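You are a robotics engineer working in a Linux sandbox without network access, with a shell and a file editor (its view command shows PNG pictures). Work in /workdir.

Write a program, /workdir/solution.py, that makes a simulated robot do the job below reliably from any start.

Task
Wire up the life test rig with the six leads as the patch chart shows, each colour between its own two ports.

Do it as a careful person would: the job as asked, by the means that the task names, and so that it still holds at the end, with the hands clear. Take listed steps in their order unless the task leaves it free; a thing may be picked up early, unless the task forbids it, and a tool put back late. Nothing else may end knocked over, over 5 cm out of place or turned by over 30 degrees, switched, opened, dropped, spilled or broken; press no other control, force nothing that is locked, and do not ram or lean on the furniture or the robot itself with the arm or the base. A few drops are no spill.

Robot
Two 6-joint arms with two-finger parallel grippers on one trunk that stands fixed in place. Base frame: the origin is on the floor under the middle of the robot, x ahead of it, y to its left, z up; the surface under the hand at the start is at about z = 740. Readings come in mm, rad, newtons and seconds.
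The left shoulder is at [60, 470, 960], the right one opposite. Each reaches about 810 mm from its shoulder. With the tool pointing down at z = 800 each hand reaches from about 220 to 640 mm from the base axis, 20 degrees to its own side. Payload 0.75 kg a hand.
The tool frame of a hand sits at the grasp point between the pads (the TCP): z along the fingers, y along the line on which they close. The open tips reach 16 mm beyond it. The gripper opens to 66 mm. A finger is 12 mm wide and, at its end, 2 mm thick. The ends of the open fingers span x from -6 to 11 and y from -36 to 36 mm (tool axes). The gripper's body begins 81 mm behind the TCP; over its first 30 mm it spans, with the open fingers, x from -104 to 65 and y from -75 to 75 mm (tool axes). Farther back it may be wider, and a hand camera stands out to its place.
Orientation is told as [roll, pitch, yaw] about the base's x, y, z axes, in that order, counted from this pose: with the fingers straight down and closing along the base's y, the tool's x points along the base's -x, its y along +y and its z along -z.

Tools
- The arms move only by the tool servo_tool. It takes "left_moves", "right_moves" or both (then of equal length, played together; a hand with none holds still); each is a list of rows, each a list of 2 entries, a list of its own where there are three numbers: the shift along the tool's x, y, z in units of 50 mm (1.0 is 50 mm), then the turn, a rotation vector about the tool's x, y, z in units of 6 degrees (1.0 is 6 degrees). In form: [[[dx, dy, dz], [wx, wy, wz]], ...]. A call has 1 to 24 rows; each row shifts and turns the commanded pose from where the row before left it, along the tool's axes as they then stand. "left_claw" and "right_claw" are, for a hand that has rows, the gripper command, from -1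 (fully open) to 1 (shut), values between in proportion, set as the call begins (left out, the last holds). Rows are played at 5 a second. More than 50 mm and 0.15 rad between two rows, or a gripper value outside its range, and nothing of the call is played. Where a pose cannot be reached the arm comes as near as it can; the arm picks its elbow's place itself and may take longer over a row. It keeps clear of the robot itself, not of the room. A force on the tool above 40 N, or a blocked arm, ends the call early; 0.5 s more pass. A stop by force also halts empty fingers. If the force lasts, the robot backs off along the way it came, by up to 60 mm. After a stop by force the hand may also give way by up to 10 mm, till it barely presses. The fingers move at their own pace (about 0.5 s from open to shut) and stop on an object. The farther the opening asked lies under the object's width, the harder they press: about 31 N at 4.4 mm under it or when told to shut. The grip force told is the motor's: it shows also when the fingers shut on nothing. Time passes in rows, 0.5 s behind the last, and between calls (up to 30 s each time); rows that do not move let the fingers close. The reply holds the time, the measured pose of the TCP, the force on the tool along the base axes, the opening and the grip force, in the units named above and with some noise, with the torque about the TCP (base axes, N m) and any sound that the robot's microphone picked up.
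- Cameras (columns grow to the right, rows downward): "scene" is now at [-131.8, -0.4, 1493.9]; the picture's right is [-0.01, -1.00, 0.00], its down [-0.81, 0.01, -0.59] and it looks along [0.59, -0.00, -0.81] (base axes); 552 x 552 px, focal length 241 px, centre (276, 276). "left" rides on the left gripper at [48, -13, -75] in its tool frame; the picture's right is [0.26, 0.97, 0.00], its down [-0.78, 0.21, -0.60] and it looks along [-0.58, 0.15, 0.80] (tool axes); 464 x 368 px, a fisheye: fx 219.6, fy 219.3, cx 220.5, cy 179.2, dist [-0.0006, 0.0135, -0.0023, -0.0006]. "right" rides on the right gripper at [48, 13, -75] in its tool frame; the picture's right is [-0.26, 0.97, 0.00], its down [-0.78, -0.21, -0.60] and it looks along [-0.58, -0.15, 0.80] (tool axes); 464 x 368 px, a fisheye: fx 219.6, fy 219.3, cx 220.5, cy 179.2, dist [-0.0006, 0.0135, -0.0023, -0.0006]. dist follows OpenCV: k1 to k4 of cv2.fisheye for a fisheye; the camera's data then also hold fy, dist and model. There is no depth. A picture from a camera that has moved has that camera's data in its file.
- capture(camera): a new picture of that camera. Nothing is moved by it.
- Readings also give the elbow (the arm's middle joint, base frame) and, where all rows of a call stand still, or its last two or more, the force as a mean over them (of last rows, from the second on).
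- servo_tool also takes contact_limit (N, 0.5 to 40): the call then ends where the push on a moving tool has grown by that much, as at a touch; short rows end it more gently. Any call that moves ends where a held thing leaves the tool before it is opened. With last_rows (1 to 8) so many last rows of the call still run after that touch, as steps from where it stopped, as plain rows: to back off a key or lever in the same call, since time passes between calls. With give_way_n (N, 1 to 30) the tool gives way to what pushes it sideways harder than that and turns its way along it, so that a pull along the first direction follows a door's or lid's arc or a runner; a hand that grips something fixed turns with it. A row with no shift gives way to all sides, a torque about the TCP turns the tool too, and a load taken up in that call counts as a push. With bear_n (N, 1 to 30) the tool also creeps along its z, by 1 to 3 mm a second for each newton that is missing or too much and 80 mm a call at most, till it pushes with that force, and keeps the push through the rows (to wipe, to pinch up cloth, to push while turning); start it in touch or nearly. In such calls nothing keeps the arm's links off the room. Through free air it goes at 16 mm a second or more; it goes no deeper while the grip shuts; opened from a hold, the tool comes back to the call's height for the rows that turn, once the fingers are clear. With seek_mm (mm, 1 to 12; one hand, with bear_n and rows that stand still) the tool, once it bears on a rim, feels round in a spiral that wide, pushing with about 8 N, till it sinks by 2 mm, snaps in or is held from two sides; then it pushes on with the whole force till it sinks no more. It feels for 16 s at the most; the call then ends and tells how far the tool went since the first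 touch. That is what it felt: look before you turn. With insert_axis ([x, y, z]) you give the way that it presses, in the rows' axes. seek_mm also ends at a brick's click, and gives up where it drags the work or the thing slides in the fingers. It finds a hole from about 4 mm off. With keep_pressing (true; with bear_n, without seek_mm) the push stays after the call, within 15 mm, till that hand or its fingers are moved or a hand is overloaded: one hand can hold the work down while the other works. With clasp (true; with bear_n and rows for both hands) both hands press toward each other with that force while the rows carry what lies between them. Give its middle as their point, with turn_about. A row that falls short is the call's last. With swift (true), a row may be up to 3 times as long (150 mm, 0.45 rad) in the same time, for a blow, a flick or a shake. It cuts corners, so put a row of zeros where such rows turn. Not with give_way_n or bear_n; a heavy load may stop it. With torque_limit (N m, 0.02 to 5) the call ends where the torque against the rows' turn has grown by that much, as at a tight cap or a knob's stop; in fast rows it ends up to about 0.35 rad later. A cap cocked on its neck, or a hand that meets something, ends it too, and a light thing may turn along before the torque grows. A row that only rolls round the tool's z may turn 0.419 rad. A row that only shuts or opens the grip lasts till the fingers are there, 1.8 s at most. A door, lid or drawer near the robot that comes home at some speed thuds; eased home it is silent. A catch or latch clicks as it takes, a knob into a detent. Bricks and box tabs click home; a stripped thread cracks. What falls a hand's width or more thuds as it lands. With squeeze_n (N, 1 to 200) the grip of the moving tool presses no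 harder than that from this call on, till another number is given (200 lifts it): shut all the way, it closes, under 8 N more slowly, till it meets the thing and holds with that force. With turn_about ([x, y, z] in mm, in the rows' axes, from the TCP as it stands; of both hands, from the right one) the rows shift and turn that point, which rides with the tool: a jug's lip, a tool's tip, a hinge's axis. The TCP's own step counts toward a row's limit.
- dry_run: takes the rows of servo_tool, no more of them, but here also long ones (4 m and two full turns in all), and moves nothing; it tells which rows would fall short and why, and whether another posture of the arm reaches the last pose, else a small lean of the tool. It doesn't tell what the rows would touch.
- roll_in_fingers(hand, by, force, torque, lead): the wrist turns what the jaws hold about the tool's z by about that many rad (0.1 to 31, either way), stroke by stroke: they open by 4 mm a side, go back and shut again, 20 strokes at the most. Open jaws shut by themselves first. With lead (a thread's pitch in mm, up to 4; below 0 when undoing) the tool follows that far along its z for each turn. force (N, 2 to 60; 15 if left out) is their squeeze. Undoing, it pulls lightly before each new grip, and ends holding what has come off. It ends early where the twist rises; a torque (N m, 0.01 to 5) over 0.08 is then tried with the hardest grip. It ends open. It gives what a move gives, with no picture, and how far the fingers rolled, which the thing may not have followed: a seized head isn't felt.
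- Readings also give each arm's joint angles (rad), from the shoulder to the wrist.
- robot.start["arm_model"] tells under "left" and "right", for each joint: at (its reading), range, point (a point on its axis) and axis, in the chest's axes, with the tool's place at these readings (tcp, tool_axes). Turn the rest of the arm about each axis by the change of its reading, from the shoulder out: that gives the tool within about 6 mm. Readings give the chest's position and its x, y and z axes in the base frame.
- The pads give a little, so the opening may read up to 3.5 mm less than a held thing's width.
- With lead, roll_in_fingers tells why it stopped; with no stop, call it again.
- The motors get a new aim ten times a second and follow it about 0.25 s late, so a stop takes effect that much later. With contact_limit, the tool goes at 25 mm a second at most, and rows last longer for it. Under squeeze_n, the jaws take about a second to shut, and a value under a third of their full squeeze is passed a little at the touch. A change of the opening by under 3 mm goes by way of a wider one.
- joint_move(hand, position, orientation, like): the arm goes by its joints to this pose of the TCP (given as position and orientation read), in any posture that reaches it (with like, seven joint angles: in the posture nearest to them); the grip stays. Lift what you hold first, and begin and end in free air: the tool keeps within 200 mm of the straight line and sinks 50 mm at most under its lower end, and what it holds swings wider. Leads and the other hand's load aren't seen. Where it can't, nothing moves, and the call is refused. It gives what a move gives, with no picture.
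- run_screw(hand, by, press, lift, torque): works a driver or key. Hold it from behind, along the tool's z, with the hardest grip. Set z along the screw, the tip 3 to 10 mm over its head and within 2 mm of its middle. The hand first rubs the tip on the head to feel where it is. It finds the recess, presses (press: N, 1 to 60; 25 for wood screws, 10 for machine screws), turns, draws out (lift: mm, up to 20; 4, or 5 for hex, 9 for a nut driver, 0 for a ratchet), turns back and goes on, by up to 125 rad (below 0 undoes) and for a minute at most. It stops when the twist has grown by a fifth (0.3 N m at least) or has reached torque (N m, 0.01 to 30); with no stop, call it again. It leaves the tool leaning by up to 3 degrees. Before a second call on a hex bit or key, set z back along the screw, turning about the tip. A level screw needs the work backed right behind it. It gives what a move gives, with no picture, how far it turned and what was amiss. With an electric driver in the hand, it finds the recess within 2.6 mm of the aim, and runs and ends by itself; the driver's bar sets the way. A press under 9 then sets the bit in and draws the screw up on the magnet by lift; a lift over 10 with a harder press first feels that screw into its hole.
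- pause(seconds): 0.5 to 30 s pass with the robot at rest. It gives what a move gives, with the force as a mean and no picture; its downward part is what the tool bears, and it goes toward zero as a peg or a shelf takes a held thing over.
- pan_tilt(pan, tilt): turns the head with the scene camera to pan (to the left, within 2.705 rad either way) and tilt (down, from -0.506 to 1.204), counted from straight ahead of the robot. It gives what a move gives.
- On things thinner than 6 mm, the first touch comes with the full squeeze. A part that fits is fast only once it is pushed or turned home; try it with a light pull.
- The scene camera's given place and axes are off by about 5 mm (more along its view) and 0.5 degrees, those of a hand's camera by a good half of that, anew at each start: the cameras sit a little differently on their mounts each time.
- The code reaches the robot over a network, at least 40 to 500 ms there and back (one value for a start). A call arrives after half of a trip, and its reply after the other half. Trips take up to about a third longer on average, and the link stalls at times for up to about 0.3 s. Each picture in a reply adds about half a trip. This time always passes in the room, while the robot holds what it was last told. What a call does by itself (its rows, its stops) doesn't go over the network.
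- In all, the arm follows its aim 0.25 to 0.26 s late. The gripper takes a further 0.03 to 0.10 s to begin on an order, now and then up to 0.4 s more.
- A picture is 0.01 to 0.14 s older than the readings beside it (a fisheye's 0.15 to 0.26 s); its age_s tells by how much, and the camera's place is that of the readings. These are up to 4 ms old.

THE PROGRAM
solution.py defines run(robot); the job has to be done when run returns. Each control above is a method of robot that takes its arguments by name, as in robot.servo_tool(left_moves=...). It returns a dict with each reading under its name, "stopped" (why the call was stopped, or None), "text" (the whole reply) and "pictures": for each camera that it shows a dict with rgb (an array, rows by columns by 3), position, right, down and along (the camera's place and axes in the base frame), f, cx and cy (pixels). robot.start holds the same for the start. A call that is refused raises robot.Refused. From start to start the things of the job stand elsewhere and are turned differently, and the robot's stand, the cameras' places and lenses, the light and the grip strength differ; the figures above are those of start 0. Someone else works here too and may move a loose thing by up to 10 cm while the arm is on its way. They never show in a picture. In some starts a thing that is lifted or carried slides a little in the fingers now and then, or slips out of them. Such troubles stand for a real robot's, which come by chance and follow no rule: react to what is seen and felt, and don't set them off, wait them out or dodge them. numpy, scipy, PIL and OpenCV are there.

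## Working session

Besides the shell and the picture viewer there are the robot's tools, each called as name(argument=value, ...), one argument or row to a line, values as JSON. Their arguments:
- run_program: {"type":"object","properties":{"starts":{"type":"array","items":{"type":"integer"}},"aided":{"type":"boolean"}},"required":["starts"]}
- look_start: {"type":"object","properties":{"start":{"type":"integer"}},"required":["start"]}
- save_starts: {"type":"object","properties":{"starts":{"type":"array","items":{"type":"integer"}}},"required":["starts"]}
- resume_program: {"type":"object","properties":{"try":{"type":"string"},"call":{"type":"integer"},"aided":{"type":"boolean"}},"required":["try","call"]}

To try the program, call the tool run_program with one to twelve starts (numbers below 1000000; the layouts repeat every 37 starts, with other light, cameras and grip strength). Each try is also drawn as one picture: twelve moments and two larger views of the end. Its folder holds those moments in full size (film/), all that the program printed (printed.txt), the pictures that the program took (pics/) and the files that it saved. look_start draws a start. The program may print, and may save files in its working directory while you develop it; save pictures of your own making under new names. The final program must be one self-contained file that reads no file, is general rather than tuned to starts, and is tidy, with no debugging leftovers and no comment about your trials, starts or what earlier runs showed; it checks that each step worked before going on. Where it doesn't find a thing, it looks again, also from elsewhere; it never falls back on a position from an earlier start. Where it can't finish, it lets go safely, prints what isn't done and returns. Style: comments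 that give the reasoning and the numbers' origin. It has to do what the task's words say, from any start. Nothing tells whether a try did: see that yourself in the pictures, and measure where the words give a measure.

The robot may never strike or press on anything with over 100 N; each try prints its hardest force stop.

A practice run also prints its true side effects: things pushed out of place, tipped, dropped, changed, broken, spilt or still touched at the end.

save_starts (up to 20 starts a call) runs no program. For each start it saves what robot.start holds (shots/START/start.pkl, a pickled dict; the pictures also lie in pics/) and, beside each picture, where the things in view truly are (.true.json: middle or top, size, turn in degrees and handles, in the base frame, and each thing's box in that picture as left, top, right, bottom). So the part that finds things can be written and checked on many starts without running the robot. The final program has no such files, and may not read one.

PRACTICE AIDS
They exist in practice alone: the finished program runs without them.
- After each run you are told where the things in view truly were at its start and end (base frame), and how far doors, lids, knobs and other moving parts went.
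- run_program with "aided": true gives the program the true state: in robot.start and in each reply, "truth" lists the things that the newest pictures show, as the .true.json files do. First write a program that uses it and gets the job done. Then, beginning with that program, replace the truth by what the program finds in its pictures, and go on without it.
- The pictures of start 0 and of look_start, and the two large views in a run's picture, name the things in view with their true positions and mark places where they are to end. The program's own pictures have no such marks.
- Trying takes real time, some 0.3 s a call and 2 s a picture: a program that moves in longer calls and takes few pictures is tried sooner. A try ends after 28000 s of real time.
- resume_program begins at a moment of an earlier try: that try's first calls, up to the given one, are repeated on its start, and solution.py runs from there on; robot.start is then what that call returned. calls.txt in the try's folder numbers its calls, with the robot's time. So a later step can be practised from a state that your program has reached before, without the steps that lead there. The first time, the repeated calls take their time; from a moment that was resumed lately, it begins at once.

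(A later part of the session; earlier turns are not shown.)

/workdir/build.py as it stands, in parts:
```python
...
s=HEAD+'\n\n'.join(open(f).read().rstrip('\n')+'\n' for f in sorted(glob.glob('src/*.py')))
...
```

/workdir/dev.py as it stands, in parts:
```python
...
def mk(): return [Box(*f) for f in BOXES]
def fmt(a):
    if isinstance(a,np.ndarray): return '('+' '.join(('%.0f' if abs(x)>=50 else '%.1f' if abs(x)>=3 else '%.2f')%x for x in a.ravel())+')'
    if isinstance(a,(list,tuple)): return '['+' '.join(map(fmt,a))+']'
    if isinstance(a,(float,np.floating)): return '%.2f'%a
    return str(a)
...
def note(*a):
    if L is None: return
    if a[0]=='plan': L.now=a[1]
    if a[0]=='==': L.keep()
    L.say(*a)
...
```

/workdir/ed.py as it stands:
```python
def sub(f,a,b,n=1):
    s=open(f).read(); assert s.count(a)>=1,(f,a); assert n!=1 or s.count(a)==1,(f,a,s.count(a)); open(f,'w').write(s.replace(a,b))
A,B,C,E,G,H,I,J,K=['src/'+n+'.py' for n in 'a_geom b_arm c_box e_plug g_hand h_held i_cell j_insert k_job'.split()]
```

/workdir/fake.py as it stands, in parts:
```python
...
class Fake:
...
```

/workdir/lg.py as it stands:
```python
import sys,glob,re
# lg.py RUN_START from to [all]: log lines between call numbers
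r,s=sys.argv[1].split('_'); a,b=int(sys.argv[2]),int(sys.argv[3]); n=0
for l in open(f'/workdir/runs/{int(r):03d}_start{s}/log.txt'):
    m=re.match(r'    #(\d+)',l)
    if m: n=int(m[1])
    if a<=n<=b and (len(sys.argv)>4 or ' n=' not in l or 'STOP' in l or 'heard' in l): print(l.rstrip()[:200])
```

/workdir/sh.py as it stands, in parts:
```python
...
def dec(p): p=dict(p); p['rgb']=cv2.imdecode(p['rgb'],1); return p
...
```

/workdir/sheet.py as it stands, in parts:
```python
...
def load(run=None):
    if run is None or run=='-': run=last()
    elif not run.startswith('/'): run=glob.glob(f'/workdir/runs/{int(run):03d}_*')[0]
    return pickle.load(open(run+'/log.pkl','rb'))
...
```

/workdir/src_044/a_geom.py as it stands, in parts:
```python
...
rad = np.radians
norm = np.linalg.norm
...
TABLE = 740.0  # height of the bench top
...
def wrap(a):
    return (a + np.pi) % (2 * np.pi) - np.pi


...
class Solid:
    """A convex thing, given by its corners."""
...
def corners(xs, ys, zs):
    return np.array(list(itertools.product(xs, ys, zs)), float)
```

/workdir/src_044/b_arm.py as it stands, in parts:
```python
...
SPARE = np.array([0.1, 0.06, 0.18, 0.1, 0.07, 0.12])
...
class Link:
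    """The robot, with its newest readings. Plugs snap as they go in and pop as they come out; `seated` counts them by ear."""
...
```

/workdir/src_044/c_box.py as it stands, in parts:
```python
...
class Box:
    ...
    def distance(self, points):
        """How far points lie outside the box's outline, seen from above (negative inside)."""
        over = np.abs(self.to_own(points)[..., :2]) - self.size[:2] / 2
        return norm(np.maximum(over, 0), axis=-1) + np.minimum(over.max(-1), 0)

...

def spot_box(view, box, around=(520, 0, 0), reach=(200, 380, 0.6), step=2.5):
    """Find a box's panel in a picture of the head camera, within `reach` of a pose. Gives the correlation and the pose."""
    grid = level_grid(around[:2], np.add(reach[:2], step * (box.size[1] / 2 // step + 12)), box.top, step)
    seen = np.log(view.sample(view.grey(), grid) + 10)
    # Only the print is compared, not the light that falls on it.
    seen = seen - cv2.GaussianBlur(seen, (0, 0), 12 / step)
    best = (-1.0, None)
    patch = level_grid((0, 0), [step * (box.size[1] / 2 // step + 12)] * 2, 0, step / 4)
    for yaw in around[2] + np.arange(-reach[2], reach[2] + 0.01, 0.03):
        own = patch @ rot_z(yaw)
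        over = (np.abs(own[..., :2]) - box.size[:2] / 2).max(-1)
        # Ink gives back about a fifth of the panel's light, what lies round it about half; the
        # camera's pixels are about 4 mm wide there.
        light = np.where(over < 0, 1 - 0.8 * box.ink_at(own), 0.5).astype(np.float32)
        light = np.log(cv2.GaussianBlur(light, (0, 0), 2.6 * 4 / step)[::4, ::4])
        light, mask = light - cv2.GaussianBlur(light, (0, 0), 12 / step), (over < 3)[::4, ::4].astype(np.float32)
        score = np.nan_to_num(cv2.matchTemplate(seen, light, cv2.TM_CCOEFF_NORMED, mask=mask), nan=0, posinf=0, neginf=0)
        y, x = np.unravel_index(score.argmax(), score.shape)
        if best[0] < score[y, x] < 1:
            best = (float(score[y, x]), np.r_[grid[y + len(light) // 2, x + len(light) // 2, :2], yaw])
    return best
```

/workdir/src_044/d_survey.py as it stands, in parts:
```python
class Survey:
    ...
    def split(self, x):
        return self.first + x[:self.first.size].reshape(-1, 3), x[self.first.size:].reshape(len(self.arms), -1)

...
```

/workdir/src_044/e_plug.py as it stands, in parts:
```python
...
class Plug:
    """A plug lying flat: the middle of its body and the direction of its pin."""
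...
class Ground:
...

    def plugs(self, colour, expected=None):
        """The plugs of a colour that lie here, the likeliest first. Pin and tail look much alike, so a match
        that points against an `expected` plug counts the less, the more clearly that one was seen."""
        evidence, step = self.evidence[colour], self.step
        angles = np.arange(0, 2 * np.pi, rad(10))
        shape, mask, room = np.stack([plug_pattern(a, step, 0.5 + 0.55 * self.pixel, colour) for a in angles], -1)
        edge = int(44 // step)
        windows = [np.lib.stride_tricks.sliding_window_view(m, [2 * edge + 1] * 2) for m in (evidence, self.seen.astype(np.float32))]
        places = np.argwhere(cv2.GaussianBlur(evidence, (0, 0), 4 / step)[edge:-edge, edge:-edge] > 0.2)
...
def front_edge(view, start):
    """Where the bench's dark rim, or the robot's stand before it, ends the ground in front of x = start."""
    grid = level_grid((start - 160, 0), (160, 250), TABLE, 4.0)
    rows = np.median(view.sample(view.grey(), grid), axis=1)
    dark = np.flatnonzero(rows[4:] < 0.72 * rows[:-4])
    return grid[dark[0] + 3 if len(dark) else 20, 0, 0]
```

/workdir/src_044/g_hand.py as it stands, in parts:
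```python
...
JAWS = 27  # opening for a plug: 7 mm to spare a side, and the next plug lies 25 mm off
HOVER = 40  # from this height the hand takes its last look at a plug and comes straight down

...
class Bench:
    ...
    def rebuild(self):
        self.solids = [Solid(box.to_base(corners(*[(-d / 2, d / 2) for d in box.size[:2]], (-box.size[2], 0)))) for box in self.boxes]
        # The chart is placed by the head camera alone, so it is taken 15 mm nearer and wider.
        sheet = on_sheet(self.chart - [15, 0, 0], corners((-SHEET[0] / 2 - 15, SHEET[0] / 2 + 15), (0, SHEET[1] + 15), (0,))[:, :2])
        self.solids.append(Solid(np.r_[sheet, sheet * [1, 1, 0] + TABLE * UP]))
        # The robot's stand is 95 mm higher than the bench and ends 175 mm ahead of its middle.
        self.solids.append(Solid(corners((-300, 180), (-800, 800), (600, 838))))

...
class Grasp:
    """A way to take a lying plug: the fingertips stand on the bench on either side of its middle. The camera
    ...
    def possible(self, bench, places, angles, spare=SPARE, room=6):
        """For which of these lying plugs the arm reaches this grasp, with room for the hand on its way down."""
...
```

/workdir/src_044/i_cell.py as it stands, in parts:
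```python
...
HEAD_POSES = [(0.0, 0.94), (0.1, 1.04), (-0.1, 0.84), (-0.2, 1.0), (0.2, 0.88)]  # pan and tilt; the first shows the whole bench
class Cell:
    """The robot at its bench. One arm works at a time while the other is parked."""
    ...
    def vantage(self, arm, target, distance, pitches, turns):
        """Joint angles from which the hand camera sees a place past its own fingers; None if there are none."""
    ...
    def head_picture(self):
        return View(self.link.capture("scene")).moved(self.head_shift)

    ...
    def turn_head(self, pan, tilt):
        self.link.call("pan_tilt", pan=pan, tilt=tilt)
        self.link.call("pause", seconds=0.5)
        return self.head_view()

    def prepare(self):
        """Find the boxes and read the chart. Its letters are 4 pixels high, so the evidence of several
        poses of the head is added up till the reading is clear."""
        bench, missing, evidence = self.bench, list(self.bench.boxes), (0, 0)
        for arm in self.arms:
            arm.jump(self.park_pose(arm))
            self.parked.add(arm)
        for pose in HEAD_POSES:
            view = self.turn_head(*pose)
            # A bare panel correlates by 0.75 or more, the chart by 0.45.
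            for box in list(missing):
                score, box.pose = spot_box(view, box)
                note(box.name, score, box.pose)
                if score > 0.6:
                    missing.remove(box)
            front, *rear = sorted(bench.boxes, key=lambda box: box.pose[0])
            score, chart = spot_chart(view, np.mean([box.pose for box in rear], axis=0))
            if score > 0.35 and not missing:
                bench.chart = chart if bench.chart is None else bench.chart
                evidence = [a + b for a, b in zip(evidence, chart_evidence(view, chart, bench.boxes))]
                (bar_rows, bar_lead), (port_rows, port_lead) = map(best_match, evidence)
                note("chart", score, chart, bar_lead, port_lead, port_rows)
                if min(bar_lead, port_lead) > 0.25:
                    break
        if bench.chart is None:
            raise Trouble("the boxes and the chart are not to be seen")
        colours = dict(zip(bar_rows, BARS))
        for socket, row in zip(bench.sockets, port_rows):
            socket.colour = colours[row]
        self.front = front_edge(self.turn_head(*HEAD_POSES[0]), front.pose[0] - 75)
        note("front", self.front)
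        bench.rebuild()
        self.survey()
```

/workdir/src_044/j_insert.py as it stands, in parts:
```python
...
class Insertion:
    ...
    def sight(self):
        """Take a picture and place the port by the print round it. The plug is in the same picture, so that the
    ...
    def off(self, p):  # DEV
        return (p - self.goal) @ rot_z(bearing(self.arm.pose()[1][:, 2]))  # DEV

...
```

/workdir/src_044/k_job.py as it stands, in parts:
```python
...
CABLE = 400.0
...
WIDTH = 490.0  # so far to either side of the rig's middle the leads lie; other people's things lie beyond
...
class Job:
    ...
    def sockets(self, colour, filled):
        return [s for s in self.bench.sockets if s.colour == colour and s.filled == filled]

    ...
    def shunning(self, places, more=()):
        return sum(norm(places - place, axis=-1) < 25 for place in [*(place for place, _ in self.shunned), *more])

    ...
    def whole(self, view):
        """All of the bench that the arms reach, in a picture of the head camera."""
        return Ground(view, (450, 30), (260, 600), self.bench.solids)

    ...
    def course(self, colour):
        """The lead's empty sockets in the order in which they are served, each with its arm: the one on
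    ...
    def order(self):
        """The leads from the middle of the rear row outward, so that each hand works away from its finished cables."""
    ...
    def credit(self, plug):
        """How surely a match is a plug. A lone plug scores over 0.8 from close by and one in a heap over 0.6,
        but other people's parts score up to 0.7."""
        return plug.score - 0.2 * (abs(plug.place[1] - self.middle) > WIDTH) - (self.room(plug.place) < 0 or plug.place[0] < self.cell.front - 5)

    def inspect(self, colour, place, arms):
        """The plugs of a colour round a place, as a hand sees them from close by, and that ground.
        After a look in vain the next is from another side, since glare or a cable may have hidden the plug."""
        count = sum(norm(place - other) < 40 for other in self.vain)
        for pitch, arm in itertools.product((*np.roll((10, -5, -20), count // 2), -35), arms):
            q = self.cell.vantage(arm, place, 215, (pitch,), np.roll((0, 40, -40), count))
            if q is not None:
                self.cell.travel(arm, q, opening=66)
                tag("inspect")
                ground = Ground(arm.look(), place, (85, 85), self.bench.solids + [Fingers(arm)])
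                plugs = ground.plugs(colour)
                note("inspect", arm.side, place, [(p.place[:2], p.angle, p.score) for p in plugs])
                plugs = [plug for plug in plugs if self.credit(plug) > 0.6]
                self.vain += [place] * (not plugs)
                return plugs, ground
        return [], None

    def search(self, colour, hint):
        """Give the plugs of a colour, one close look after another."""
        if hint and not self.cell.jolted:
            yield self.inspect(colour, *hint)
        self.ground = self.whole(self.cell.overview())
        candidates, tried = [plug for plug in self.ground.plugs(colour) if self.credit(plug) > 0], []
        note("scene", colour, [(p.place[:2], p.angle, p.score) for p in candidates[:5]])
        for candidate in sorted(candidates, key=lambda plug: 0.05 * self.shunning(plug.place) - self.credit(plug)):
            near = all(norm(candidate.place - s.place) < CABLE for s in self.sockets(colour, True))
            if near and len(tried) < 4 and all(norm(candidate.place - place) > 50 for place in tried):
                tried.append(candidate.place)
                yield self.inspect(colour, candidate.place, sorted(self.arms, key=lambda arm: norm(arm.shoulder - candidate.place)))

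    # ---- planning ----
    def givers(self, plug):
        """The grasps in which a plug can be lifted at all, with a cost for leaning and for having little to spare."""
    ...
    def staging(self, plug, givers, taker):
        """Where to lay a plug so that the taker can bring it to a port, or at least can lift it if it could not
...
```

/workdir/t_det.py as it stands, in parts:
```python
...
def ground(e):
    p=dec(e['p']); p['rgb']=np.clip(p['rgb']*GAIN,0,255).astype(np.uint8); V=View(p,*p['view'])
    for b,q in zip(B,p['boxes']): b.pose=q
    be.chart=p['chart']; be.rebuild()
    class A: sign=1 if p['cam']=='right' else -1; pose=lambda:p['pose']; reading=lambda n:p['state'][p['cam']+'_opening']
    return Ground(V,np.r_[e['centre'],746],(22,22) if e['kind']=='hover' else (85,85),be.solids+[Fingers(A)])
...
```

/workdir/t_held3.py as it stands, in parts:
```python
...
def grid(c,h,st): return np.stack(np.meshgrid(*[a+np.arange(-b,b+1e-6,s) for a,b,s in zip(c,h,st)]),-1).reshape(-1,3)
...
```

```bash
cd /workdir && cat > e1.py <<'E'
from ed import *
sub(C,"around=(520, 0, 0), reach=(200, 380, 0.6)","around=(480, 0, 0), reach=(260, 420, 0.6)")
sub(I,'''            # A bare panel correlates by 0.75 or more, the chart by 0.45.
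            for box in list(missing):
                score, box.pose = spot_box(view, box)
                note(box.name, score, box.pose)
                if score > 0.6:
                    missing.remove(box)
''','''            # A bare panel correlates by 0.73 or more and the chart by 0.45, but another box's panel by up to 0.7.
            for score, pose, box in sorted([(*spot_box(view, box), box) for box in missing], key=lambda match: -match[0]):
                box.pose = pose
                note(box.name, score, box.pose)
                if score > 0.6 and all(other.distance(pose) > 30 for other in bench.boxes if other not in missing):
                    missing.remove(box)
''')
sub(I,"for pose in HEAD_POSES:\n            view = self.turn_head(*pose)","for pan, tilt in HEAD_POSES:\n            view = self.turn_head(pan, tilt)")
sub(I,"self.front = front_edge(self.turn_head(*HEAD_POSES[0]), front.pose[0] - 75)","self.front = max(front_edge(self.turn_head(*HEAD_POSES[0]), front.pose[0] - 75), STAND + 5)")
sub(G,'''        # The robot's stand is 95 mm higher than the bench and ends 175 mm ahead of its middle.
        self.solids.append(Solid(corners((-300, 180), (-800, 800), (600, 838))))''','''        self.solids.append(Solid(corners((-300, STAND), (-800, 800), (600, TABLE + 98))))''')
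sub(G,"HOVER = 40 ","STAND = 180.0  # up to this x the robot's own stand reaches, 98 mm higher than the bench (both with 3 to 5 mm to spare)\nHOVER = 40 ")
sub(E,'''    def plugs(self, colour, expected=None):''','''    def traces(self, colour):
        """Places on the lead of this colour; first those at which it runs out of sight."""
        lead = cv2.GaussianBlur(self.evidence[colour], (0, 0), 4 / self.step)
        worth = lead * (0.05 + cv2.GaussianBlur(1.0 - self.seen, (0, 0), 10 / self.step))
        return self.grid[lead > 0.1][np.argsort(-worth[lead > 0.1])[::8]]

    def plugs(self, colour, expected=None):''')
sub(K,'''        candidates, tried = [plug for plug in self.ground.plugs(colour) if self.credit(plug) > 0], []
        note("scene", colour, [(p.place[:2], p.angle, p.score) for p in candidates[:5]])
        for candidate in sorted(candidates, key=lambda plug: 0.05 * self.shunning(plug.place) - self.credit(plug)):
            near = all(norm(candidate.place - s.place) < CABLE for s in self.sockets(colour, True))
            if near and len(tried) < 4 and all(norm(candidate.place - place) > 50 for place in tried):
                tried.append(candidate.place)
                yield self.inspect(colour, candidate.place, sorted(self.arms, key=lambda arm: norm(arm.shoulder - candidate.place)))
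''','''        plugs = sorted(self.ground.plugs(colour), key=lambda plug: 0.05 * self.shunning(plug.place) - self.credit(plug))
        note("scene", colour, [(p.place[:2], p.angle, p.score) for p in plugs[:5]])
        # The stand, a box or another lead may hide both plugs from the head; then the hand follows the cable.
        traces = sorted((place for place in self.ground.traces(colour) if abs(place[1] - self.middle) < WIDTH), key=self.in_vain)
        tried = []
        for most, places in ((4, [plug.place for plug in plugs if self.credit(plug) > 0]), (6, traces)):
            for place in places:
                near = all(norm(place - s.place) < CABLE for s in self.sockets(colour, True))
                if near and len(tried) < most and all(norm(place - other) > 50 for other in tried):
                    tried.append(place)
                    yield self.inspect(colour, place, sorted(self.arms, key=lambda arm: norm(arm.shoulder - place)))
''')
sub(K,"        count = sum(norm(place - other) < 40 for other in self.vain)\n","        count = self.in_vain(place)\n")
sub(K,'''    def inspect(self, colour, place, arms):''','''    def in_vain(self, place):
        return sum(norm(place - other) < 40 for other in self.vain)

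    def inspect(self, colour, place, arms):''')
E
python e1.py && cat > t_30.py <<'E'
from sh import *
from fake import *
import dev,json
class LL:
    now='';
    def keep(s): pass
    def say(s,*a): print(*map(fmt,a))
dev.L=LL()
F=pickle.load(open('first.pkl','rb'))
key=(30,30) if len(sys.argv)<2 else (int(sys.argv[1])%37,int(sys.argv[1]))
link=Link(Fake(key[0])); link.capture=lambda c:dec(F[key]); link.robot.pan_tilt=link.robot.pause=lambda **k:link.robot.r
c=Cell(link,mk()); c.survey=lambda:None; c.prepare(); j=Job(c); j.ground=j.whole(c.head_picture())
T=json.load(open(glob.glob(f'shots/{key[0]}/pics/*scene.true.json')[0]))['things']
for col in j.order():
    print('==',col,[(str(s),a.side) for s,a in j.course(col)])
    P=j.ground.plugs(col); print(fmt([(p.place[:2],p.angle,p.score) for p in P[:4]]),'traces',fmt(j.ground.traces(col)[:3,:2]))
    tr=[Plug(col,[*t['centre'][:2],746.5],wrap(rad(t['yaw']-90)),1.0) for t in T if t['name']==col+' plug'] or P[:2]
    for p in tr:
        g=j.givers(p); taker=j.course(col)[0][1]
        st=j.staging(p,g,taker)
        print('  ',fmt([p.place,p.angle]),'direct',Grasp(taker).possible(c.bench,[p.place],[p.angle],SPARE/2,4),'givers',fmt([(x.arm.side,x.turn,x.tilt,x.skew,v) for x,v in g.items()]),'stage',st[2] and fmt([st[2].place,st[2].angle]),
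          'vant',[[c.vantage(a,p.place,215,(pt,),(0,40,-40)) is not None for pt in (10,-5,-20,-35)] for a in c.arms])
E
python t_30.py
```

```text
battery 0.92 (460 85 0.06)
counter 0.86 (452 -118 -0.09)
sample 0.86 (310 -25.0 -0.03)
chart 0.58 (588 50 -0.08) 1.25 0.15 (1.00 0.00 3.0 4.0 5.0 1.00 0.00 2.00 2.00 5.0 3.0 4.0)
chart 0.58 (588 50 -0.08) 2.49 0.31 (1.00 0.00 3.0 4.0 5.0 1.00 0.00 2.00 2.00 5.0 3.0 4.0)
front 185.00
== black [('black lead in battery NEG', 'left'), ('black lead in counter COM', 'left')]
[[(433 -257) -0.43 0.86] [(413 -288) -0.29 0.50] [(403 273) 0.11 0.44]] traces (409 87 406 89 409 80)
staging 544.73
   [(430 -255 746) 2.71] direct [False] givers [[right 0 0.17 0 6.98] [right 0 -0.17 0 256.98] [right 0 0.44 0 17.45] [right 0 0.65 0 25.83] [right 3.14 0.17 0 256.98] [right 3.14 -0.17 0 6.98] [right 3.14 -0.44 0 17.45] [right 3.14 -0.65 0 25.83]] stage [(308 181 746) 1.05] vant [[False, False, False, False], [True, True, True, True]]
staging 547.73
   [(414 -290 746) 2.71] direct [False] givers [[right 0 0.17 0 6.98] [right 0 -0.17 0 6.98] [right 0 0.44 0 17.45] [right 0 -0.44 0 17.45] [right 0 0.65 0 25.83] [right 0 -0.65 0 25.83] [right 3.14 0.17 0 6.98] [right 3.14 -0.17 0 6.98] [right 3.14 0.44 0 17.45] [right 3.14 -0.44 0 17.45] [right 3.14 0.65 0 25.83] [right 3.14 -0.65 0 25.83]] stage [(308 181 746) 1.05] vant [[False, False, False, False], [True, True, True, True]]
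== white [('white lead in counter 1', 'right'), ('white lead in sample C', 'right')]
[[(254 -231) 3.03 0.91] [(249 -268) 3.05 0.89] [(533 581) 0.01 0.75] [(333 628) -3.09 0.73]] traces (235 -268 233 -265 233 -263)
staging 305.58
   [(254 -231 746) 3.03] direct [ True] givers [[right 0 0.17 0 6.98] [right 0 0.44 0 17.45] [right 0 0.65 0 25.83] [right 3.14 -0.17 0 6.98] [right 3.14 -0.44 0 17.45] [right 3.14 -0.65 0 25.83]] stage [(508 -439 746) -1.83] vant [[False, False, False, False], [True, True, True, True]]
staging 303.75
   [(249 -268 746) 3.05] direct [ True] givers [[right 0 0.17 0 6.98] [right 0 0.44 0 17.45] [right 0 0.65 0 25.83] [right 3.14 -0.17 0 6.98] [right 3.14 -0.44 0 17.45] [right 3.14 -0.65 0 25.83]] stage [(508 -439 746) -1.83] vant [[False, False, False, False], [True, True, True, True]]
== yellow [('yellow lead in counter 2', 'right'), ('yellow lead in sample A', 'right')]
[[(380 358) -2.86 0.83] [(377 395) -2.85 0.83] [(382 -521) 0.14 0.38]] traces (233 -525 237 -523 376 397)
staging 757.25
   [(381 395 746) -3.05] direct [False] givers [[left 0 0.17 0 6.98] [left 0 -0.17 0 256.98] [left 0 0.44 0 17.45] [left 0 0.65 0 25.83] [left 3.14 0.17 0 256.98] [left 3.14 -0.17 0 256.98] [left 3.14 -0.44 0 267.45] [left 3.14 0.65 0 25.83]] stage [(268 141 746) -1.57] vant [[True, True, True, True], [False, False, False, False]]
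staging 753.97
   [(384 357 746) -3.05] direct [False] givers [[left 0 0.17 0 6.98] [left 0 -0.17 0 6.98] [left 0 0.44 0 17.45] [left 0 0.65 0 25.83] [left 0 -0.65 0 275.83] [left 3.14 0.17 0 6.98] [left 3.14 -0.17 0 6.98] [left 3.14 -0.44 0 17.45] [left 3.14 0.65 0 25.83] [left 3.14 -0.65 0 275.83]] stage [(268 141 746) -1.57] vant [[True, True, True, True], [False, False, False, False]]
== blue [('blue lead in counter 3', 'right'), ('blue lead in sample B', 'right')]
[[(394 255) 3.07 0.92] [(385 220) 2.99 0.90] [(449 204) -0.34 0.43]] traces (398 254 400 256 391 254)
staging 802.30
   [(395 256 746) 2.91] direct [False] givers [[left 0 0.17 0 6.98] [left 0 -0.17 0 6.98] [left 0 0.44 0 17.45] [left 0 0.65 0 275.83] [left 0 -0.65 0 275.83] [left 3.14 0.17 0 6.98] [left 3.14 -0.17 0 6.98] [left 3.14 -0.44 0 267.45] [left 3.14 0.65 0 275.83] [left 3.14 -0.65 0 275.83]] stage [(268 141 746) -1.57] vant [[True, True, True, True], [False, False, False, False]]
staging 799.32
   [(386 219 746) 2.91] direct [False] givers [[left 0 0.17 0 6.98] [left 0 -0.17 0 6.98] [left 0 0.44 0 17.45] [left 0 0.65 0 275.83] [left 0 -0.65 0 25.83] [left 3.14 0.17 0 6.98] [left 3.14 -0.17 0 6.98] [left 3.14 -0.44 0 17.45] [left 3.14 0.65 0 25.83] [left 3.14 -0.65 0 275.83]] stage [(268 141 746) -1.57] vant [[True, True, True, True], [False, False, False, True]]
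== red [('red lead in battery POS', 'left'), ('red lead in sample FEED', 'left')]
[[(351 269) -0.03 0.89] [(402 300) -0.47 0.79] [(272 262) -0.15 0.74] [(356 315) 0.33 0.67]] traces (233 309 230 313 228 309)
staging 420.10
   [(210 320 746) 2.72] direct [ True] givers [[left 0 0.44 0 17.45] [left 0 0.65 0 25.83]] stage [(288 401 746) -3.14] vant [[True, True, False, False], [False, False, False, False]]
staging 693.38
   [(194 286 746) 2.72] direct [False] givers [[left 0 0.65 0 275.83] [left 3.14 -0.65 0 275.83]] stage [(288 401 746) -3.14] vant [[True, True, False, False], [False, False, False, False]]
== green [('green lead in battery EARTH', 'left'), ('green lead in sample EARTH', 'left')]
[[(331 -447) 3.12 0.90] [(329 -410) 3.14 0.90]] traces (332 -446 336 -448 334 -444)
staging inf
   [(329 -411 746) -3.09] direct [False] givers [[right 0 0.17 0 6.98] [right 0 0.44 0 17.45] [right 0 0.65 0 25.83]] stage None vant [[False, False, False, False], [True, True, True, True]]
staging inf
   [(331 -449 746) -3.09] direct [False] givers [[right 0 0.17 0 6.98] [right 0 0.44 0 17.45] [right 0 0.65 0 25.83]] stage None vant [[False, False, False, False], [True, True, True, True]]
```

```bash
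cd /workdir && python lg.py 44_35 818 868 all | cut -c1-170; cat crop.py | head -30
```

```text
    #818 [1290.0] l n=1 (380 448 757) F (-3.0 -1.00 3.0) op 12.10
    #819 [1291.1] l n=2 (380 448 802) F (7.0 -4.0 -7.0) op 12.10
    #820 [1292.0] l n=1 (380 448 802) F (8.0 -5.0 -8.0) op 12.10
    #821 pic 163 left grip
grip (26.7 -0.00 29.0) (24.9 0.03 29.2) -0.09 3.73 12.10
insert (-0.32 0.67 1.57 -1.15 0.62 1.70)
land at (389 436 746) (416 400 746)
hang (-0.59 -0.03 1.55 1.56 2.06 1.42) tail (0.04 -0.66 -0.75) twist 0.56 0.00
    #822 [1297.0] l n=16 (364 476 1276) F (-8.0 5.0 -8.0) op 12.00
    #823 pic 164 scene hang
hang (-0.61 -0.03 1.56 1.56 2.06 1.42) tail (0.04 -0.66 -0.75) twist 0.57 0.00
    #824 [1298.4] l n=1 (369 472 1272) F (2.00 0.00 4.0) op 12.00
    #825 pic 165 scene hang
rider 0.00
    #826 [1304.5] l n=24 (558 184 948) F (3.0 -2.00 5.0) op 12.00
    #827 [1306.0] l n=4 (553 183 844) F (5.0 -0.00 4.0) op 12.00
    #828 [1306.9] l n=1 (552 183 843) F (3.0 -1.00 4.0) op 12.00
    #829 pic 166 left green
sight goal (-0.10 -0.83 0.92) tip (27.2 -0.42 27.3) 0.06 4.23 off (-0.99 -12.9 9.2)
  straighten
    #830 [1313.2] l n=24 (553 179 844) F (11.0 -9.0 -4.0) op 12.00
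    #831 [1316.3] l n=12 (552 170 853) F (9.0 -7.0 -3.0) op 12.00
    #832 [1317.2] l n=1 (552 170 852) F (8.0 -7.0 -4.0) op 12.00
    #833 pic 167 left green
  miss (-17.9 1.20) 12.47
    #834 [1319.7] l n=6 (568 172 852) F (3.0 -4.0 -1.00) op 12.00
  miss (-0.73 1.70) 11.61
    #835 [1321.4] l n=5 (567 174 840) F (-3.0 2.00 7.0) op 12.00
  entry (1.09 -9.2 0.60) -3.72
    #836 [1322.3] l n=1 (567 174 840) F (-2.00 3.0 7.0) op 12.00
    #837 pic 168 left green
sight goal (0.45 -0.21 0.40) tip (27.5 -0.37 27.5) 0.06 5.45 off (1.00 -9.2 0.10)
FEEL 0.25
sight goal (0.45 -0.21 0.40) tip (27.5 -0.35 27.7) 0.06 5.45 off (1.22 -9.2 0.02)
  miss (0.57 -8.7) -0.00
    #838 [1325.2] l n=8 (567 182 852) F (5.0 -4.0 -1.00) op 12.00
  miss (-1.02 1.03) 11.10
    #839 [1327.2] l n=6 (568 181 854) F (4.0 -2.00 -0.00) op 12.00
  miss (0.10 -0.08) 13.63
    #840 [1328.9] l n=5 (566 184 840) F (2.00 -1.00 6.0) op 12.00
  entry (1.15 0.60 -0.98) -3.72
    #841 [1330.0] l n=2 (565 183 835) F (1.00 -1.00 6.0) op 12.00
  push 6.00 (0.18 0.38 -5.7)
    #842 [1331.1] l n=2 (566 183 831) F (-4.0 0.00 13.0) op 12.00
  push 9.00 (0.40 0.24 -9.7)
    #843 [1332.2] l n=2 (566 182 829) F (-6.0 2.00 20.0) op 12.00
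  push 12.00 (0.41 0.16 -11.5)
    #844 [1333.6] l n=2 (566 182 828) F (-9.0 2.00 25.0) op 12.00
  push 15.00 (0.90 -0.10 -12.3)
    #845 [1334.7] l n=2 (566 182 829) F (4.0 -6.0 2.00) op 12.00
    #846 [1336.2] l n=4 (565 182 828) F (6.0 -4.0 1.00) op 12.60  [3.40 0.10]
    #847 [1337.3] l n=2 (565 182 828) F (1.00 -1.00 -0.00) op 11.90  [32.70 0.00]
  eased (0.43 -0.24 -11.9)
    #848 [1338.4] l n=2 (566 182 828) F (-6.0 -0.00 15.0) op 11.90
  push 6.00 (0.75 -0.17 -12.1)
    #849 [1339.6] l n=2 (566 182 828) F (-5.0 2.00 17.0) op 11.90
  push 9.00 (0.84 -0.10 -12.3)
    #850 [1340.7] l n=2 (566 182 828) F (-3.0 -1.00 21.0) op 11.90
  push 12.00 (1.17 -0.11 -12.5)
    #851 [1341.8] l n=2 (566 182 828) F (-7.0 1.00 23.0) op 11.90  [heard: snap]
  push 15.00 (1.19 -0.05 -12.6)
    #852 [1342.9] l n=2 (566 182 828) F (-1.00 -3.0 25.0) op 11.90
  push 17.00 (1.19 -0.08 -12.7)
PECK 12.25 True 12.71 seen (1.21 0.47 -0.98) (0.00 0.00 0.00) 0
    #853 [1344.3] l n=3 (566 182 828) F (2.00 -3.0 2.00) op 11.90
    #854 [1345.2] l n=1 (565 182 828) F (3.0 -4.0 3.0) op 11.90
    #855 pic 169 left green
sight goal (0.54 -0.06 0.82) tip (27.2 -0.19 27.6) 0.06 4.47 off (0.64 -0.16 -12.1)
standing 2.14
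    #856 [1346.8] l n=2 (565 182 828) F (3.0 -3.0 0.00) op 11.90
    #857 [1348.3] l n=4 (565 182 828) F (5.0 -4.0 -1.00) op 12.90  [3.80 0.00]
    #858 [1349.5] l n=2 (565 182 828) F (6.0 -5.0 -1.00) op 11.70  [33.00 0.10]
  eased (-0.17 0.05 -12.6)
    #859 [1350.8] l n=2 (565 182 827) F (-9.0 4.0 23.0) op 11.70
  push 14 (0.34 0.03 -13.1)
    #860 [1351.9] l n=2 (565 182 828) F (2.00 -3.0 2.00) op 11.70
    #861 [1352.8] l n=1 (565 182 828) F (2.00 -4.0 2.00) op 11.70
    #862 pic 170 left green
sight goal (0.46 -0.36 0.97) tip (29.5 -0.06 28.5) 0.09 3.85 off (-0.57 0.27 -15.3)
standing -1.53
    #863 [1354.5] l n=2 (565 182 828) F (2.00 -0.00 2.00) op 11.70
    #864 [1355.6] l n=1 (565 182 828) F (3.0 -1.00 -1.00) op 21.70
    #865 [1357.4] l n=5 (531 181 868) F (9.0 -8.0 -6.0) op 21.70
== green
    #866 [1363.0] l n=24 (447 408 880) F (3.0 -0.00 5.0) op 65.80
    #867 [1363.9] l n=1 (447 408 879) F (3.0 -1.00 5.0) op 65.80
    #868 pic 171 left inspect
inspect left (416 400 746) [[(417 339) 2.07 0.95]]
plan green lead in sample EARTH left (417 339) 2.07 0.65 0.00 None
# crops round the held plug, with the fitted outline: crop.py 43_87 95 96 ...
import sys,cv2,numpy as np
from sh import pics,dec
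from dev import *
from sheet import sheet
ims=[]
for a in sys.argv[1:]:
    if '_' in a: P=pics(a); r=a; continue
    for i in (range(*map(int,a.split(':'))) if ':' in a else [int(a)]):
        p=dec(P[i])
        if not p.get('extra'): continue
        v=View(p,*p['view']); col,tcp,axes,tip,lean=p['extra']; c=v.pixels(tcp+axes@np.array([14,0,18])); w=75; S=2.4
        im=cv2.resize(cv2.getRectSubPix(p['rgb'],(2*w,2*w),(float(c[0]),float(c[1]))),None,fx=S,fy=S,interpolation=cv2.INTER_CUBIC)
        im=(255*(im/255.)**0.75).astype(np.uint8)
        q=((v.pixels(tcp+axes@tip)-c+w)*S).astype(int); cv2.circle(im,(int(q[0]),int(q[1])),2,(255,0,255),-1)
        im=np.ascontiguousarray(im[::-1,::-1])
        t=[t for t in p['truth'] or [] if t['name']==col+' plug' and norm(np.subtract(t['centre'],tcp))<40]
        cv2.putText(im,f"{r} {i} l{lean-LEAN:.2f} "+(f"tilt{t[0]['tilt']} z{t[0]['centre'][2]:.0f}" if t else ''),(5,14),0,0.5,(0,255,255),2); ims.append(im)
        if t: print(i,fmt((np.array(t[0]['centre'])-tcp)@axes),t[0]['tilt'],'model',fmt(tip-29*Grip.frame(lean)[0]),'%.0f'%np.degrees(np.arccos(-(axes@Grip.frame(lean)[0])[2])),p['state'][p['cam']+'_grasp_force'])
sheet(ims,5)
```

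```bash
cd /workdir && cat st_stand.py; python st_stand.py 44 | tail -40; python crop.py 44_35 166:171 44_33 $(grep -B2 '^standing' runs/044_start33/log.txt | grep 'pic.*yellow' | awk '{print $3}' | head -5)
```

```text
import sys,glob,re,numpy as np,subprocess
from sh import pics
args=[]; X=[]
for d in sorted(glob.glob(f'runs/{int(sys.argv[1]):03d}_*')):
    P=pics(d); L=open(d+'/log.txt').read().split('\n'); k=0; out=''
    for i,l in enumerate(L):
        m=re.match(r'    #(\d+) pic (\d+)',l)
        if m: k=int(m[2]); n=m[1]
        if l.startswith('plan'): job=l.split()[1:6]
        if l.startswith('standing'):
            s=float(l.split()[1]); base=798 if job[3]=='sample' else 813
            near=lambda p:[t for t in p['truth'] or [] if t['name']==job[0]+' plug' and t['centre'][2]>790 and t['tilt']<30 and np.linalg.norm(np.subtract(t['centre'],P[k]['pose'][0]))<30]
            c=near(P[k]); later=[t for p in P[k+1:] for t in near(p)]
            if s>float(sys.argv[2]): print(d[5:],k,job[0],job[4],s,[(t['centre'][2]-base,t['tilt']) for t in c]); args+=[sys.argv[1]+'_'+d.split('start')[1],str(k)]
            elif c and later: X.append((s,c[0]['centre'][2]-base,later[-1]['centre'][2]-base,later[-1]['tilt']))
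X=np.array(X)
for z in (0,1,2,3): print('held z',z,(X[:,1]==z).sum(),np.round(np.percentile(np.r_[X[X[:,1]==z,0],np.nan][:max(1,(X[:,1]==z).sum())],[5,50,95]),1),'end z',(X[:,2]==z).sum())
subprocess.run(['python','crop.py']+args,stdout=subprocess.DEVNULL)Traceback (most recent call last):
  File "/workdir/st_stand.py", line 14, in <module>
    if s>float(sys.argv[2]): print(d[5:],k,job[0],job[4],s,[(t['centre'][2]-base,t['tilt']) for t in c]); args+=[sys.argv[1]+'_'+d.split('start')[1],str(k)]
               ~~~~~~~~^^^
IndexError: list index out of range
```

View /workdir/v/a.png

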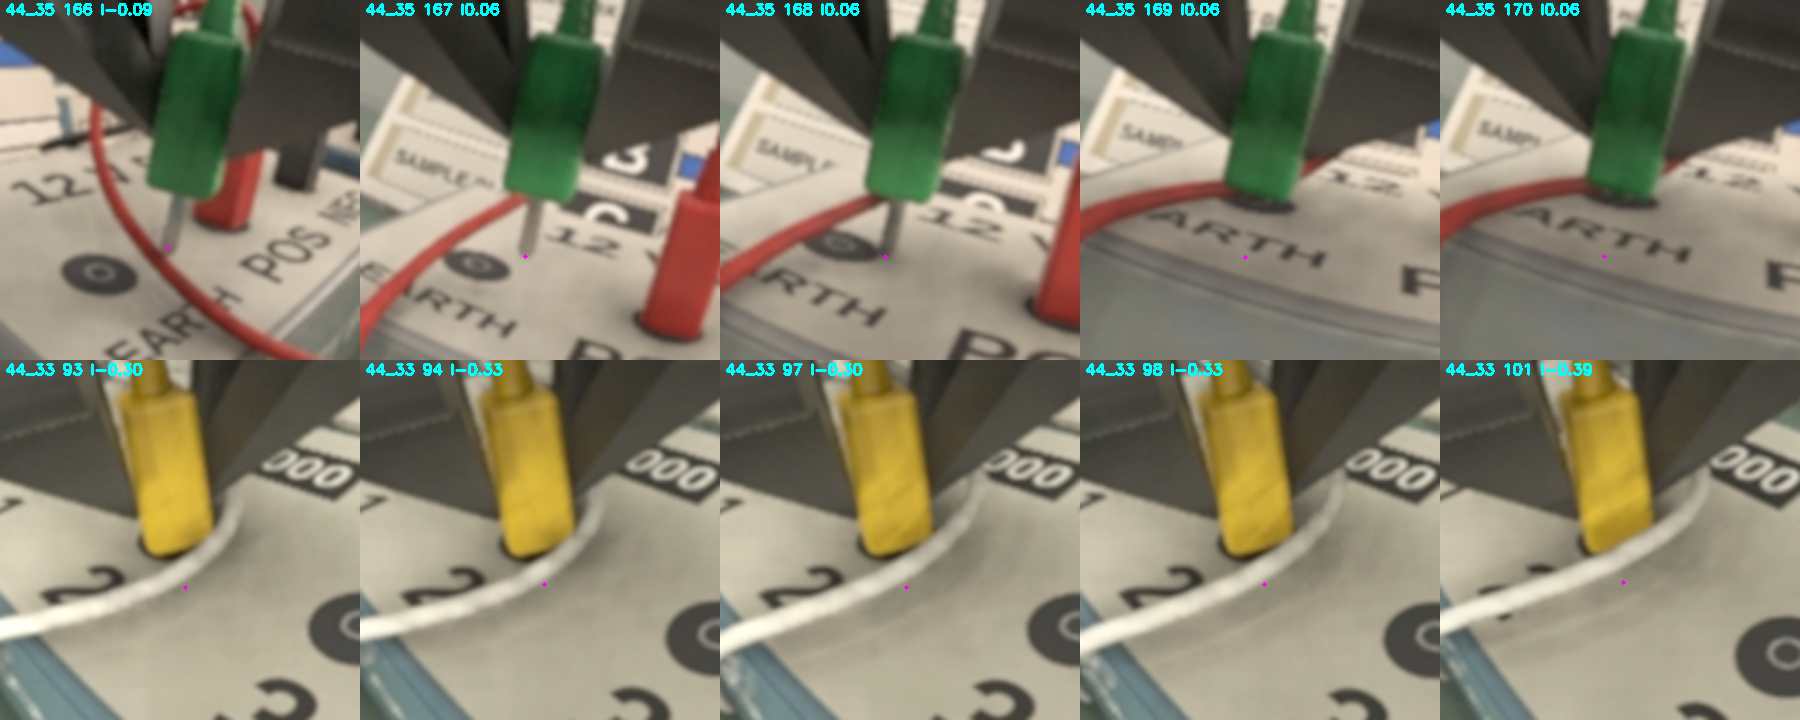

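```bash
cd /workdir && cat > st_home.py <<'E'
import sys,glob,re,numpy as np
X=[]
for d in sorted(g for r in sys.argv[1:] for g in glob.glob(f'runs/{int(r):03d}_*')):
    L=open(d+'/log.txt').read().split('\n'); cur=None
    for i,l in enumerate(L):
        m=re.match(r'    #(\d+) pic (\d+)',l)
        if m: k=int(m[2])
        if l.startswith('plan'): job=l.split()[1:6]
        if 'heard: snap' in l and L[i+1].startswith('  push'): fs=float(L[i+1].split()[1]); ds=-float(L[i+1].strip().rstrip(')').split()[-1])
        if l.startswith('sight'):
            w=re.findall(r'-?[\d.]+',l); tip=np.array(w[3:6],float); lean=float(w[6]); con=float(w[7]); off=np.array(w[8:11],float)
        if l.startswith('PECK'): dep=float(l.split()[3]); tip0=tip; first=True
        if l.startswith('standing'):
            s=float(l.split()[1]); u=np.array([np.sin(0.925+lean),0,np.cos(0.925+lean)])
            X.append((d[5:],k,job[0][:3],job[3][0]+job[4],first,s,fs,ds,dep,round(-off[2]-(tip-tip0)@u,1),round((tip-tip0)@u,1),lean,con,off[0])); first=False
F=[x for x in X if x[4]]
print(len(F)); A=np.array([x[5:] for x in F])
print('standing fsnap dsnap dpeck drest slid lean contrast offx'); print(np.round(np.percentile(A,[0,2,10,50,90,98,100],axis=0),2))
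for x in X:
    if not x[4] or x[5]>1.1 or x[5]<-1.3 or x[8]<13.3: print(*x)
E
python st_home.py 44
```

```text
138
standing fsnap dsnap dpeck drest slid lean contrast offx
[[-2.03  6.   12.1  12.33 12.4  -1.   -0.36  3.82 -2.99]
 [-0.94  6.   12.3  12.79 12.9  -0.75 -0.33  4.03 -1.69]
 [-0.49  9.   12.7  13.34 13.37 -0.3  -0.09  4.28 -1.16]
 [ 0.   10.5  13.5  13.73 13.8   0.1  -0.    4.78 -0.28]
 [ 0.47 15.   13.9  14.15 14.2   0.53  0.08  5.55  0.79]
 [ 1.75 15.   14.1  14.37 14.55  0.9   0.12  5.88  1.36]
 [ 2.14 15.   14.5  14.66 15.3   1.1   0.14  6.04  1.65]]
044_start26 59 whi c1 True -2.03 9.0 14.5 14.66 15.3 -0.9 -0.01 5.75 -2.99
044_start26 106 yel sA True 0.42 12.0 12.3 13.19 13.5 -0.2 0.08 5.29 -0.51
044_start27 54 whi c1 True 0.45 9.0 12.7 13.0 12.9 0.3 -0.06 4.07 -0.74
044_start28 51 whi sC True -0.12 12.0 13.0 13.11 13.5 0.3 -0.08 5.43 -0.63
044_start28 80 yel sA True 1.43 15.0 12.5 12.7 13.0 0.0 -0.08 5.18 0.8
044_start28 81 yel sA False -0.85 15.0 12.5 12.7 14.1 0.2 -0.08 4.72 -1.07
044_start28 142 gre bEARTH True 0.4 9.0 12.2 12.33 13.6 -0.3 0.02 4.87 -0.7
044_start29 177 gre bEARTH True 0.19 15.0 13.3 13.29 13.9 0.1 -0.01 4.51 0.37
044_start31 146 gre sEARTH True 1.85 12.0 13.9 14.02 13.9 -1.0 -0.09 4.7 1.65
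044_start31 147 gre sEARTH False 1.36 12.0 13.9 14.02 14.1 -1.2 -0.09 4.59 0.61
044_start33 93 yel c2 True 1.73 15.0 13.4 13.72 13.7 -0.3 -0.33 5.06 1.36
044_start33 94 yel c2 False 2.49 15.0 13.4 13.72 13.3 0.5 -0.39 4.85 2.82
044_start33 97 yel c2 True 1.69 12.0 13.7 13.86 13.8 -0.4 -0.33 4.66 1.37
044_start33 98 yel c2 False 2.24 12.0 13.7 13.86 13.7 0.0 -0.39 4.6 2.33
044_start33 101 yel c2 True 1.8 12.0 13.4 13.68 13.7 -0.7 -0.36 4.26 0.79
044_start33 102 yel c2 False 4.49 12.0 13.4 13.68 14.2 -2.7 -0.45 4.26 2.33
044_start34 75 yel c2 True 1.1 9.0 12.8 12.98 12.9 0.7 -0.09 4.38 1.16
044_start35 43 bla cCOM True 0.32 12.0 12.4 12.82 13.4 -0.0 0.12 4.87 -0.6
044_start35 52 whi c1 True 0.31 12.0 13.0 13.25 12.9 0.3 0.1 4.82 -1.13
044_start35 134 red bPOS True 0.5 12.0 13.1 13.09 13.5 -0.3 0.1 4.48 -0.74
044_start35 169 gre bEARTH True 2.14 15.0 12.6 12.71 12.4 -0.3 0.06 4.47 0.64
044_start35 170 gre bEARTH False -1.53 15.0 12.6 12.71 13.2 2.1 0.09 3.85 -0.57
```

```bash
cd /workdir && grep -c '^standing' runs/04[0-4]_*/log.txt | awk -F'[/_:]' '{a[$2]+=$NF} END{for(k in a) print k,a[k]}'; cat t_home.py; python st_home.py 43; python st_stand.py 43 1.1; ls runs/044_start35
```

```text
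040 0
041 4
042 2
043 147
044 144
import sys,glob,re
from sh import pics,dec
from dev import *
import dev
if not os.path.exists('/tmp/home.pkl') or len(sys.argv)>1:
    D=[]
    for d in sorted(glob.glob('runs/043_*')):
        P=pics(d); L=open(d+'/log.txt').read().split('\n'); k=0
        for i,l in enumerate(L):
            m=re.match(r'    #(\d+) pic (\d+)',l)
            if m: k=int(m[2])
            if l.startswith('plan'): job=l.split()[1:6]
            if l.startswith('standing'):
                s=float(l.split()[1]); base=798 if job[3]=='sample' else 813
                c=[t for t in P[k]['truth'] or [] if t['name']==job[0]+' plug' and t['centre'][2]>790 and t['tilt']<30 and norm(np.subtract(t['centre'],P[k]['pose'][0]))<30]
                g=np.array([float(x) for x in re.search(r'\(([^)]*)\)',L[i-1])[1].split()])
                D.append((d[14:]+':%d'%k,job,P[k],g,s,c[0]['centre'][2]-base if c else np.nan))
    pickle.dump(D,open('/tmp/home.pkl','wb'))
D=pickle.load(open('/tmp/home.pkl','rb')); B=mk()
def fit(e,slack,piv,hinge):
    name,job,p,g,s,z=e
    for b,q in zip(B,p['boxes']): b.pose=q
    goal=[b for b in B if b.name==job[3]][0].port(job[4])+g
    v=View(dec(p),*p['view']); tcp,axes=p['pose']; down=-UP@axes
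    grip=Grip((goal-(PIN-1)*UP-tcp)@axes,np.arctan2(down[0],down[2])); grip.take(v,tcp,axes); grip.measure(slack,piv,hinge)
    foot=tcp+axes@(grip.tip-PIN*Grip.frame(grip.lean)[0])
    return foot[2]-goal[2]
if __name__=='__main__':
  for a in [((3,1.5),0.0,14),((4,1.5),0.0,14),((3,1.5),0.06,14)]:
    R=np.array([(fit(e,*a),e[4],e[5]) for e in D]); ok=~np.isnan(R[:,2])
    print(a,'new',np.percentile((R[:,0]-R[:,2])[ok],[0,5,50,95,100]),'old',np.percentile((R[:,1]-R[:,2])[ok],[0,5,50,95,100]),'no truth',np.percentile(R[~ok,0],[0,5,50,95,100]))
    print('   ',[(e[0],e[1][0],*np.round(r,1).tolist()) for e,r in zip(D,R) if r[0]-np.median(R[:,0])>1.1 or r[2]>1])
147
standing fsnap dsnap dpeck drest slid lean contrast offx
[[-2.200e+00  6.000e+00  1.100e+01  1.172e+01  1.120e+01 -1.100e+00
  -3.300e-01  3.640e+00 -2.880e+00]
 [-1.210e+00  6.000e+00  1.197e+01  1.261e+01  1.158e+01 -6.100e-01
  -2.400e-01  3.910e+00 -2.370e+00]
 [-5.100e-01  9.000e+00  1.270e+01  1.345e+01  1.296e+01 -3.000e-01
  -1.300e-01  4.330e+00 -1.380e+00]
 [ 1.200e-01  9.000e+00  1.360e+01  1.386e+01  1.370e+01  0.000e+00
   1.000e-02  4.880e+00 -4.000e-01]
 [ 9.600e-01  1.500e+01  1.410e+01  1.446e+01  1.414e+01  4.400e-01
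   1.000e-01  5.480e+00  6.800e-01]
 [ 2.220e+00  1.500e+01  1.462e+01  1.485e+01  1.472e+01  8.000e-01
   1.500e-01  5.960e+00  1.160e+00]
 [ 2.760e+00  1.500e+01  1.510e+01  1.571e+01  1.540e+01  1.000e+00
   1.600e-01  5.970e+00  2.130e+00]]
043_start151 52 whi c1 True 0.69 15.0 13.6 13.1 13.9 -1.1 -0.06 4.82 -1.09
043_start151 115 blu c3 True 2.14 12.0 12.5 12.75 11.3 -0.0 -0.06 4.78 -1.36
043_start151 118 blu c3 True 2.76 12.0 11.6 12.62 11.2 -0.1 0.03 4.55 -0.43
043_start154 87 yel sA True 2.21 6.0 13.2 13.78 12.1 0.1 0.0 4.88 0.92
043_start154 90 yel sA True 2.34 12.0 11.6 11.72 11.6 -0.1 0.15 3.89 -0.42
043_start154 143 red sFEED True 2.41 9.0 13.9 14.06 11.3 -0.3 0.03 4.5 -1.2
043_start154 174 gre sEARTH True 1.72 15.0 14.0 14.47 12.5 0.1 -0.0 4.4 0.69
043_start164 154 gre sEARTH True -1.74 12.0 15.1 15.71 15.4 -0.2 0.15 4.16 -1.24
043_start168 53 whi sC True 0.04 15.0 12.7 13.15 13.8 -0.6 0.13 5.2 -1.69
043_start58 84 yel c2 True -2.2 9.0 14.6 14.84 14.9 -0.0 0.12 4.26 -2.71
043_start58 202 blu sB True 1.9 12.0 12.6 13.0 13.1 -0.5 0.03 4.24 1.04
043_start61 99 yel sA True -1.32 12.0 14.9 14.99 14.7 0.2 0.1 5.23 -0.97
043_start61 134 blu sB True 1.39 15.0 11.0 12.01 11.8 0.0 0.14 5.02 -1.85
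043_start61 143 red bPOS True 1.73 12.0 12.7 12.82 12.3 0.1 -0.01 5.29 0.33
043_start89 35 bla bNEG True 1.3 6.0 13.6 13.97 13.0 -0.2 -0.18 4.99 0.02
043_start89 152 gre bEARTH True 1.24 12.0 13.6 14.14 12.9 0.2 -0.19 4.34 0.52
043_start92 29 bla bNEG True 1.8 9.0 12.3 12.46 12.7 -0.4 -0.04 4.94 0.11
043_start92 32 bla bNEG True 1.28 9.0 12.6 12.74 12.4 0.1 -0.04 5.06 -0.4
043_start92 120 blu sB True 0.02 15.0 13.0 13.25 13.6 0.3 -0.05 4.37 -0.21
043_start151 115 blue 3 2.14 [(2.0, 1)]
043_start151 118 blue 3 2.76 [(2.0, 2)]
043_start154 87 yellow A 2.21 [(2.0, 3)]
043_start154 90 yellow A 2.34 [(0.0, 4)]
043_start154 143 red FEED 2.41 [(3.0, 3)]
043_start154 174 green EARTH 1.72 [(2.0, 1)]
043_start58 202 blue B 1.9 [(2.0, 3)]
043_start61 134 blue B 1.39 [(1.0, 6)]
043_start61 143 red POS 1.73 [(0.0, 4)]
043_start89 35 black NEG 1.3 [(1.0, 0)]
043_start89 152 green EARTH 1.24 [(1.0, 3)]
043_start92 29 black NEG 1.8 [(2.0, 1)]
043_start92 32 black NEG 1.28 [(1.0, 1)]
held z 0 92 [-0.8  0.1  0.7] end z 79
held z 1 22 [-0.5  0.4  1. ] end z 34
held z 2 0 [nan nan nan] end z 1
held z 3 0 [nan nan nan] end z 0
calls.txt
film
film.png
log.txt
pics
pics.pkl
pics1.pkl
printed.txt
solution.py
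state128.pkl
state148.pkl
state156.pkl
state198.pkl
state240.pkl
state260.pkl
state297.pkl
state325.pkl
state352.pkl
state377.pkl
state38.pkl
state413.pkl
state433.pkl
state467.pkl
state495.pkl
state522.pkl
state561.pkl
state586.pkl
state621.pkl
state65.pkl
state667.pkl
state687.pkl
state725.pkl
state752.pkl
state778.pkl
state807.pkl
state865.pkl
state91.pkl
```

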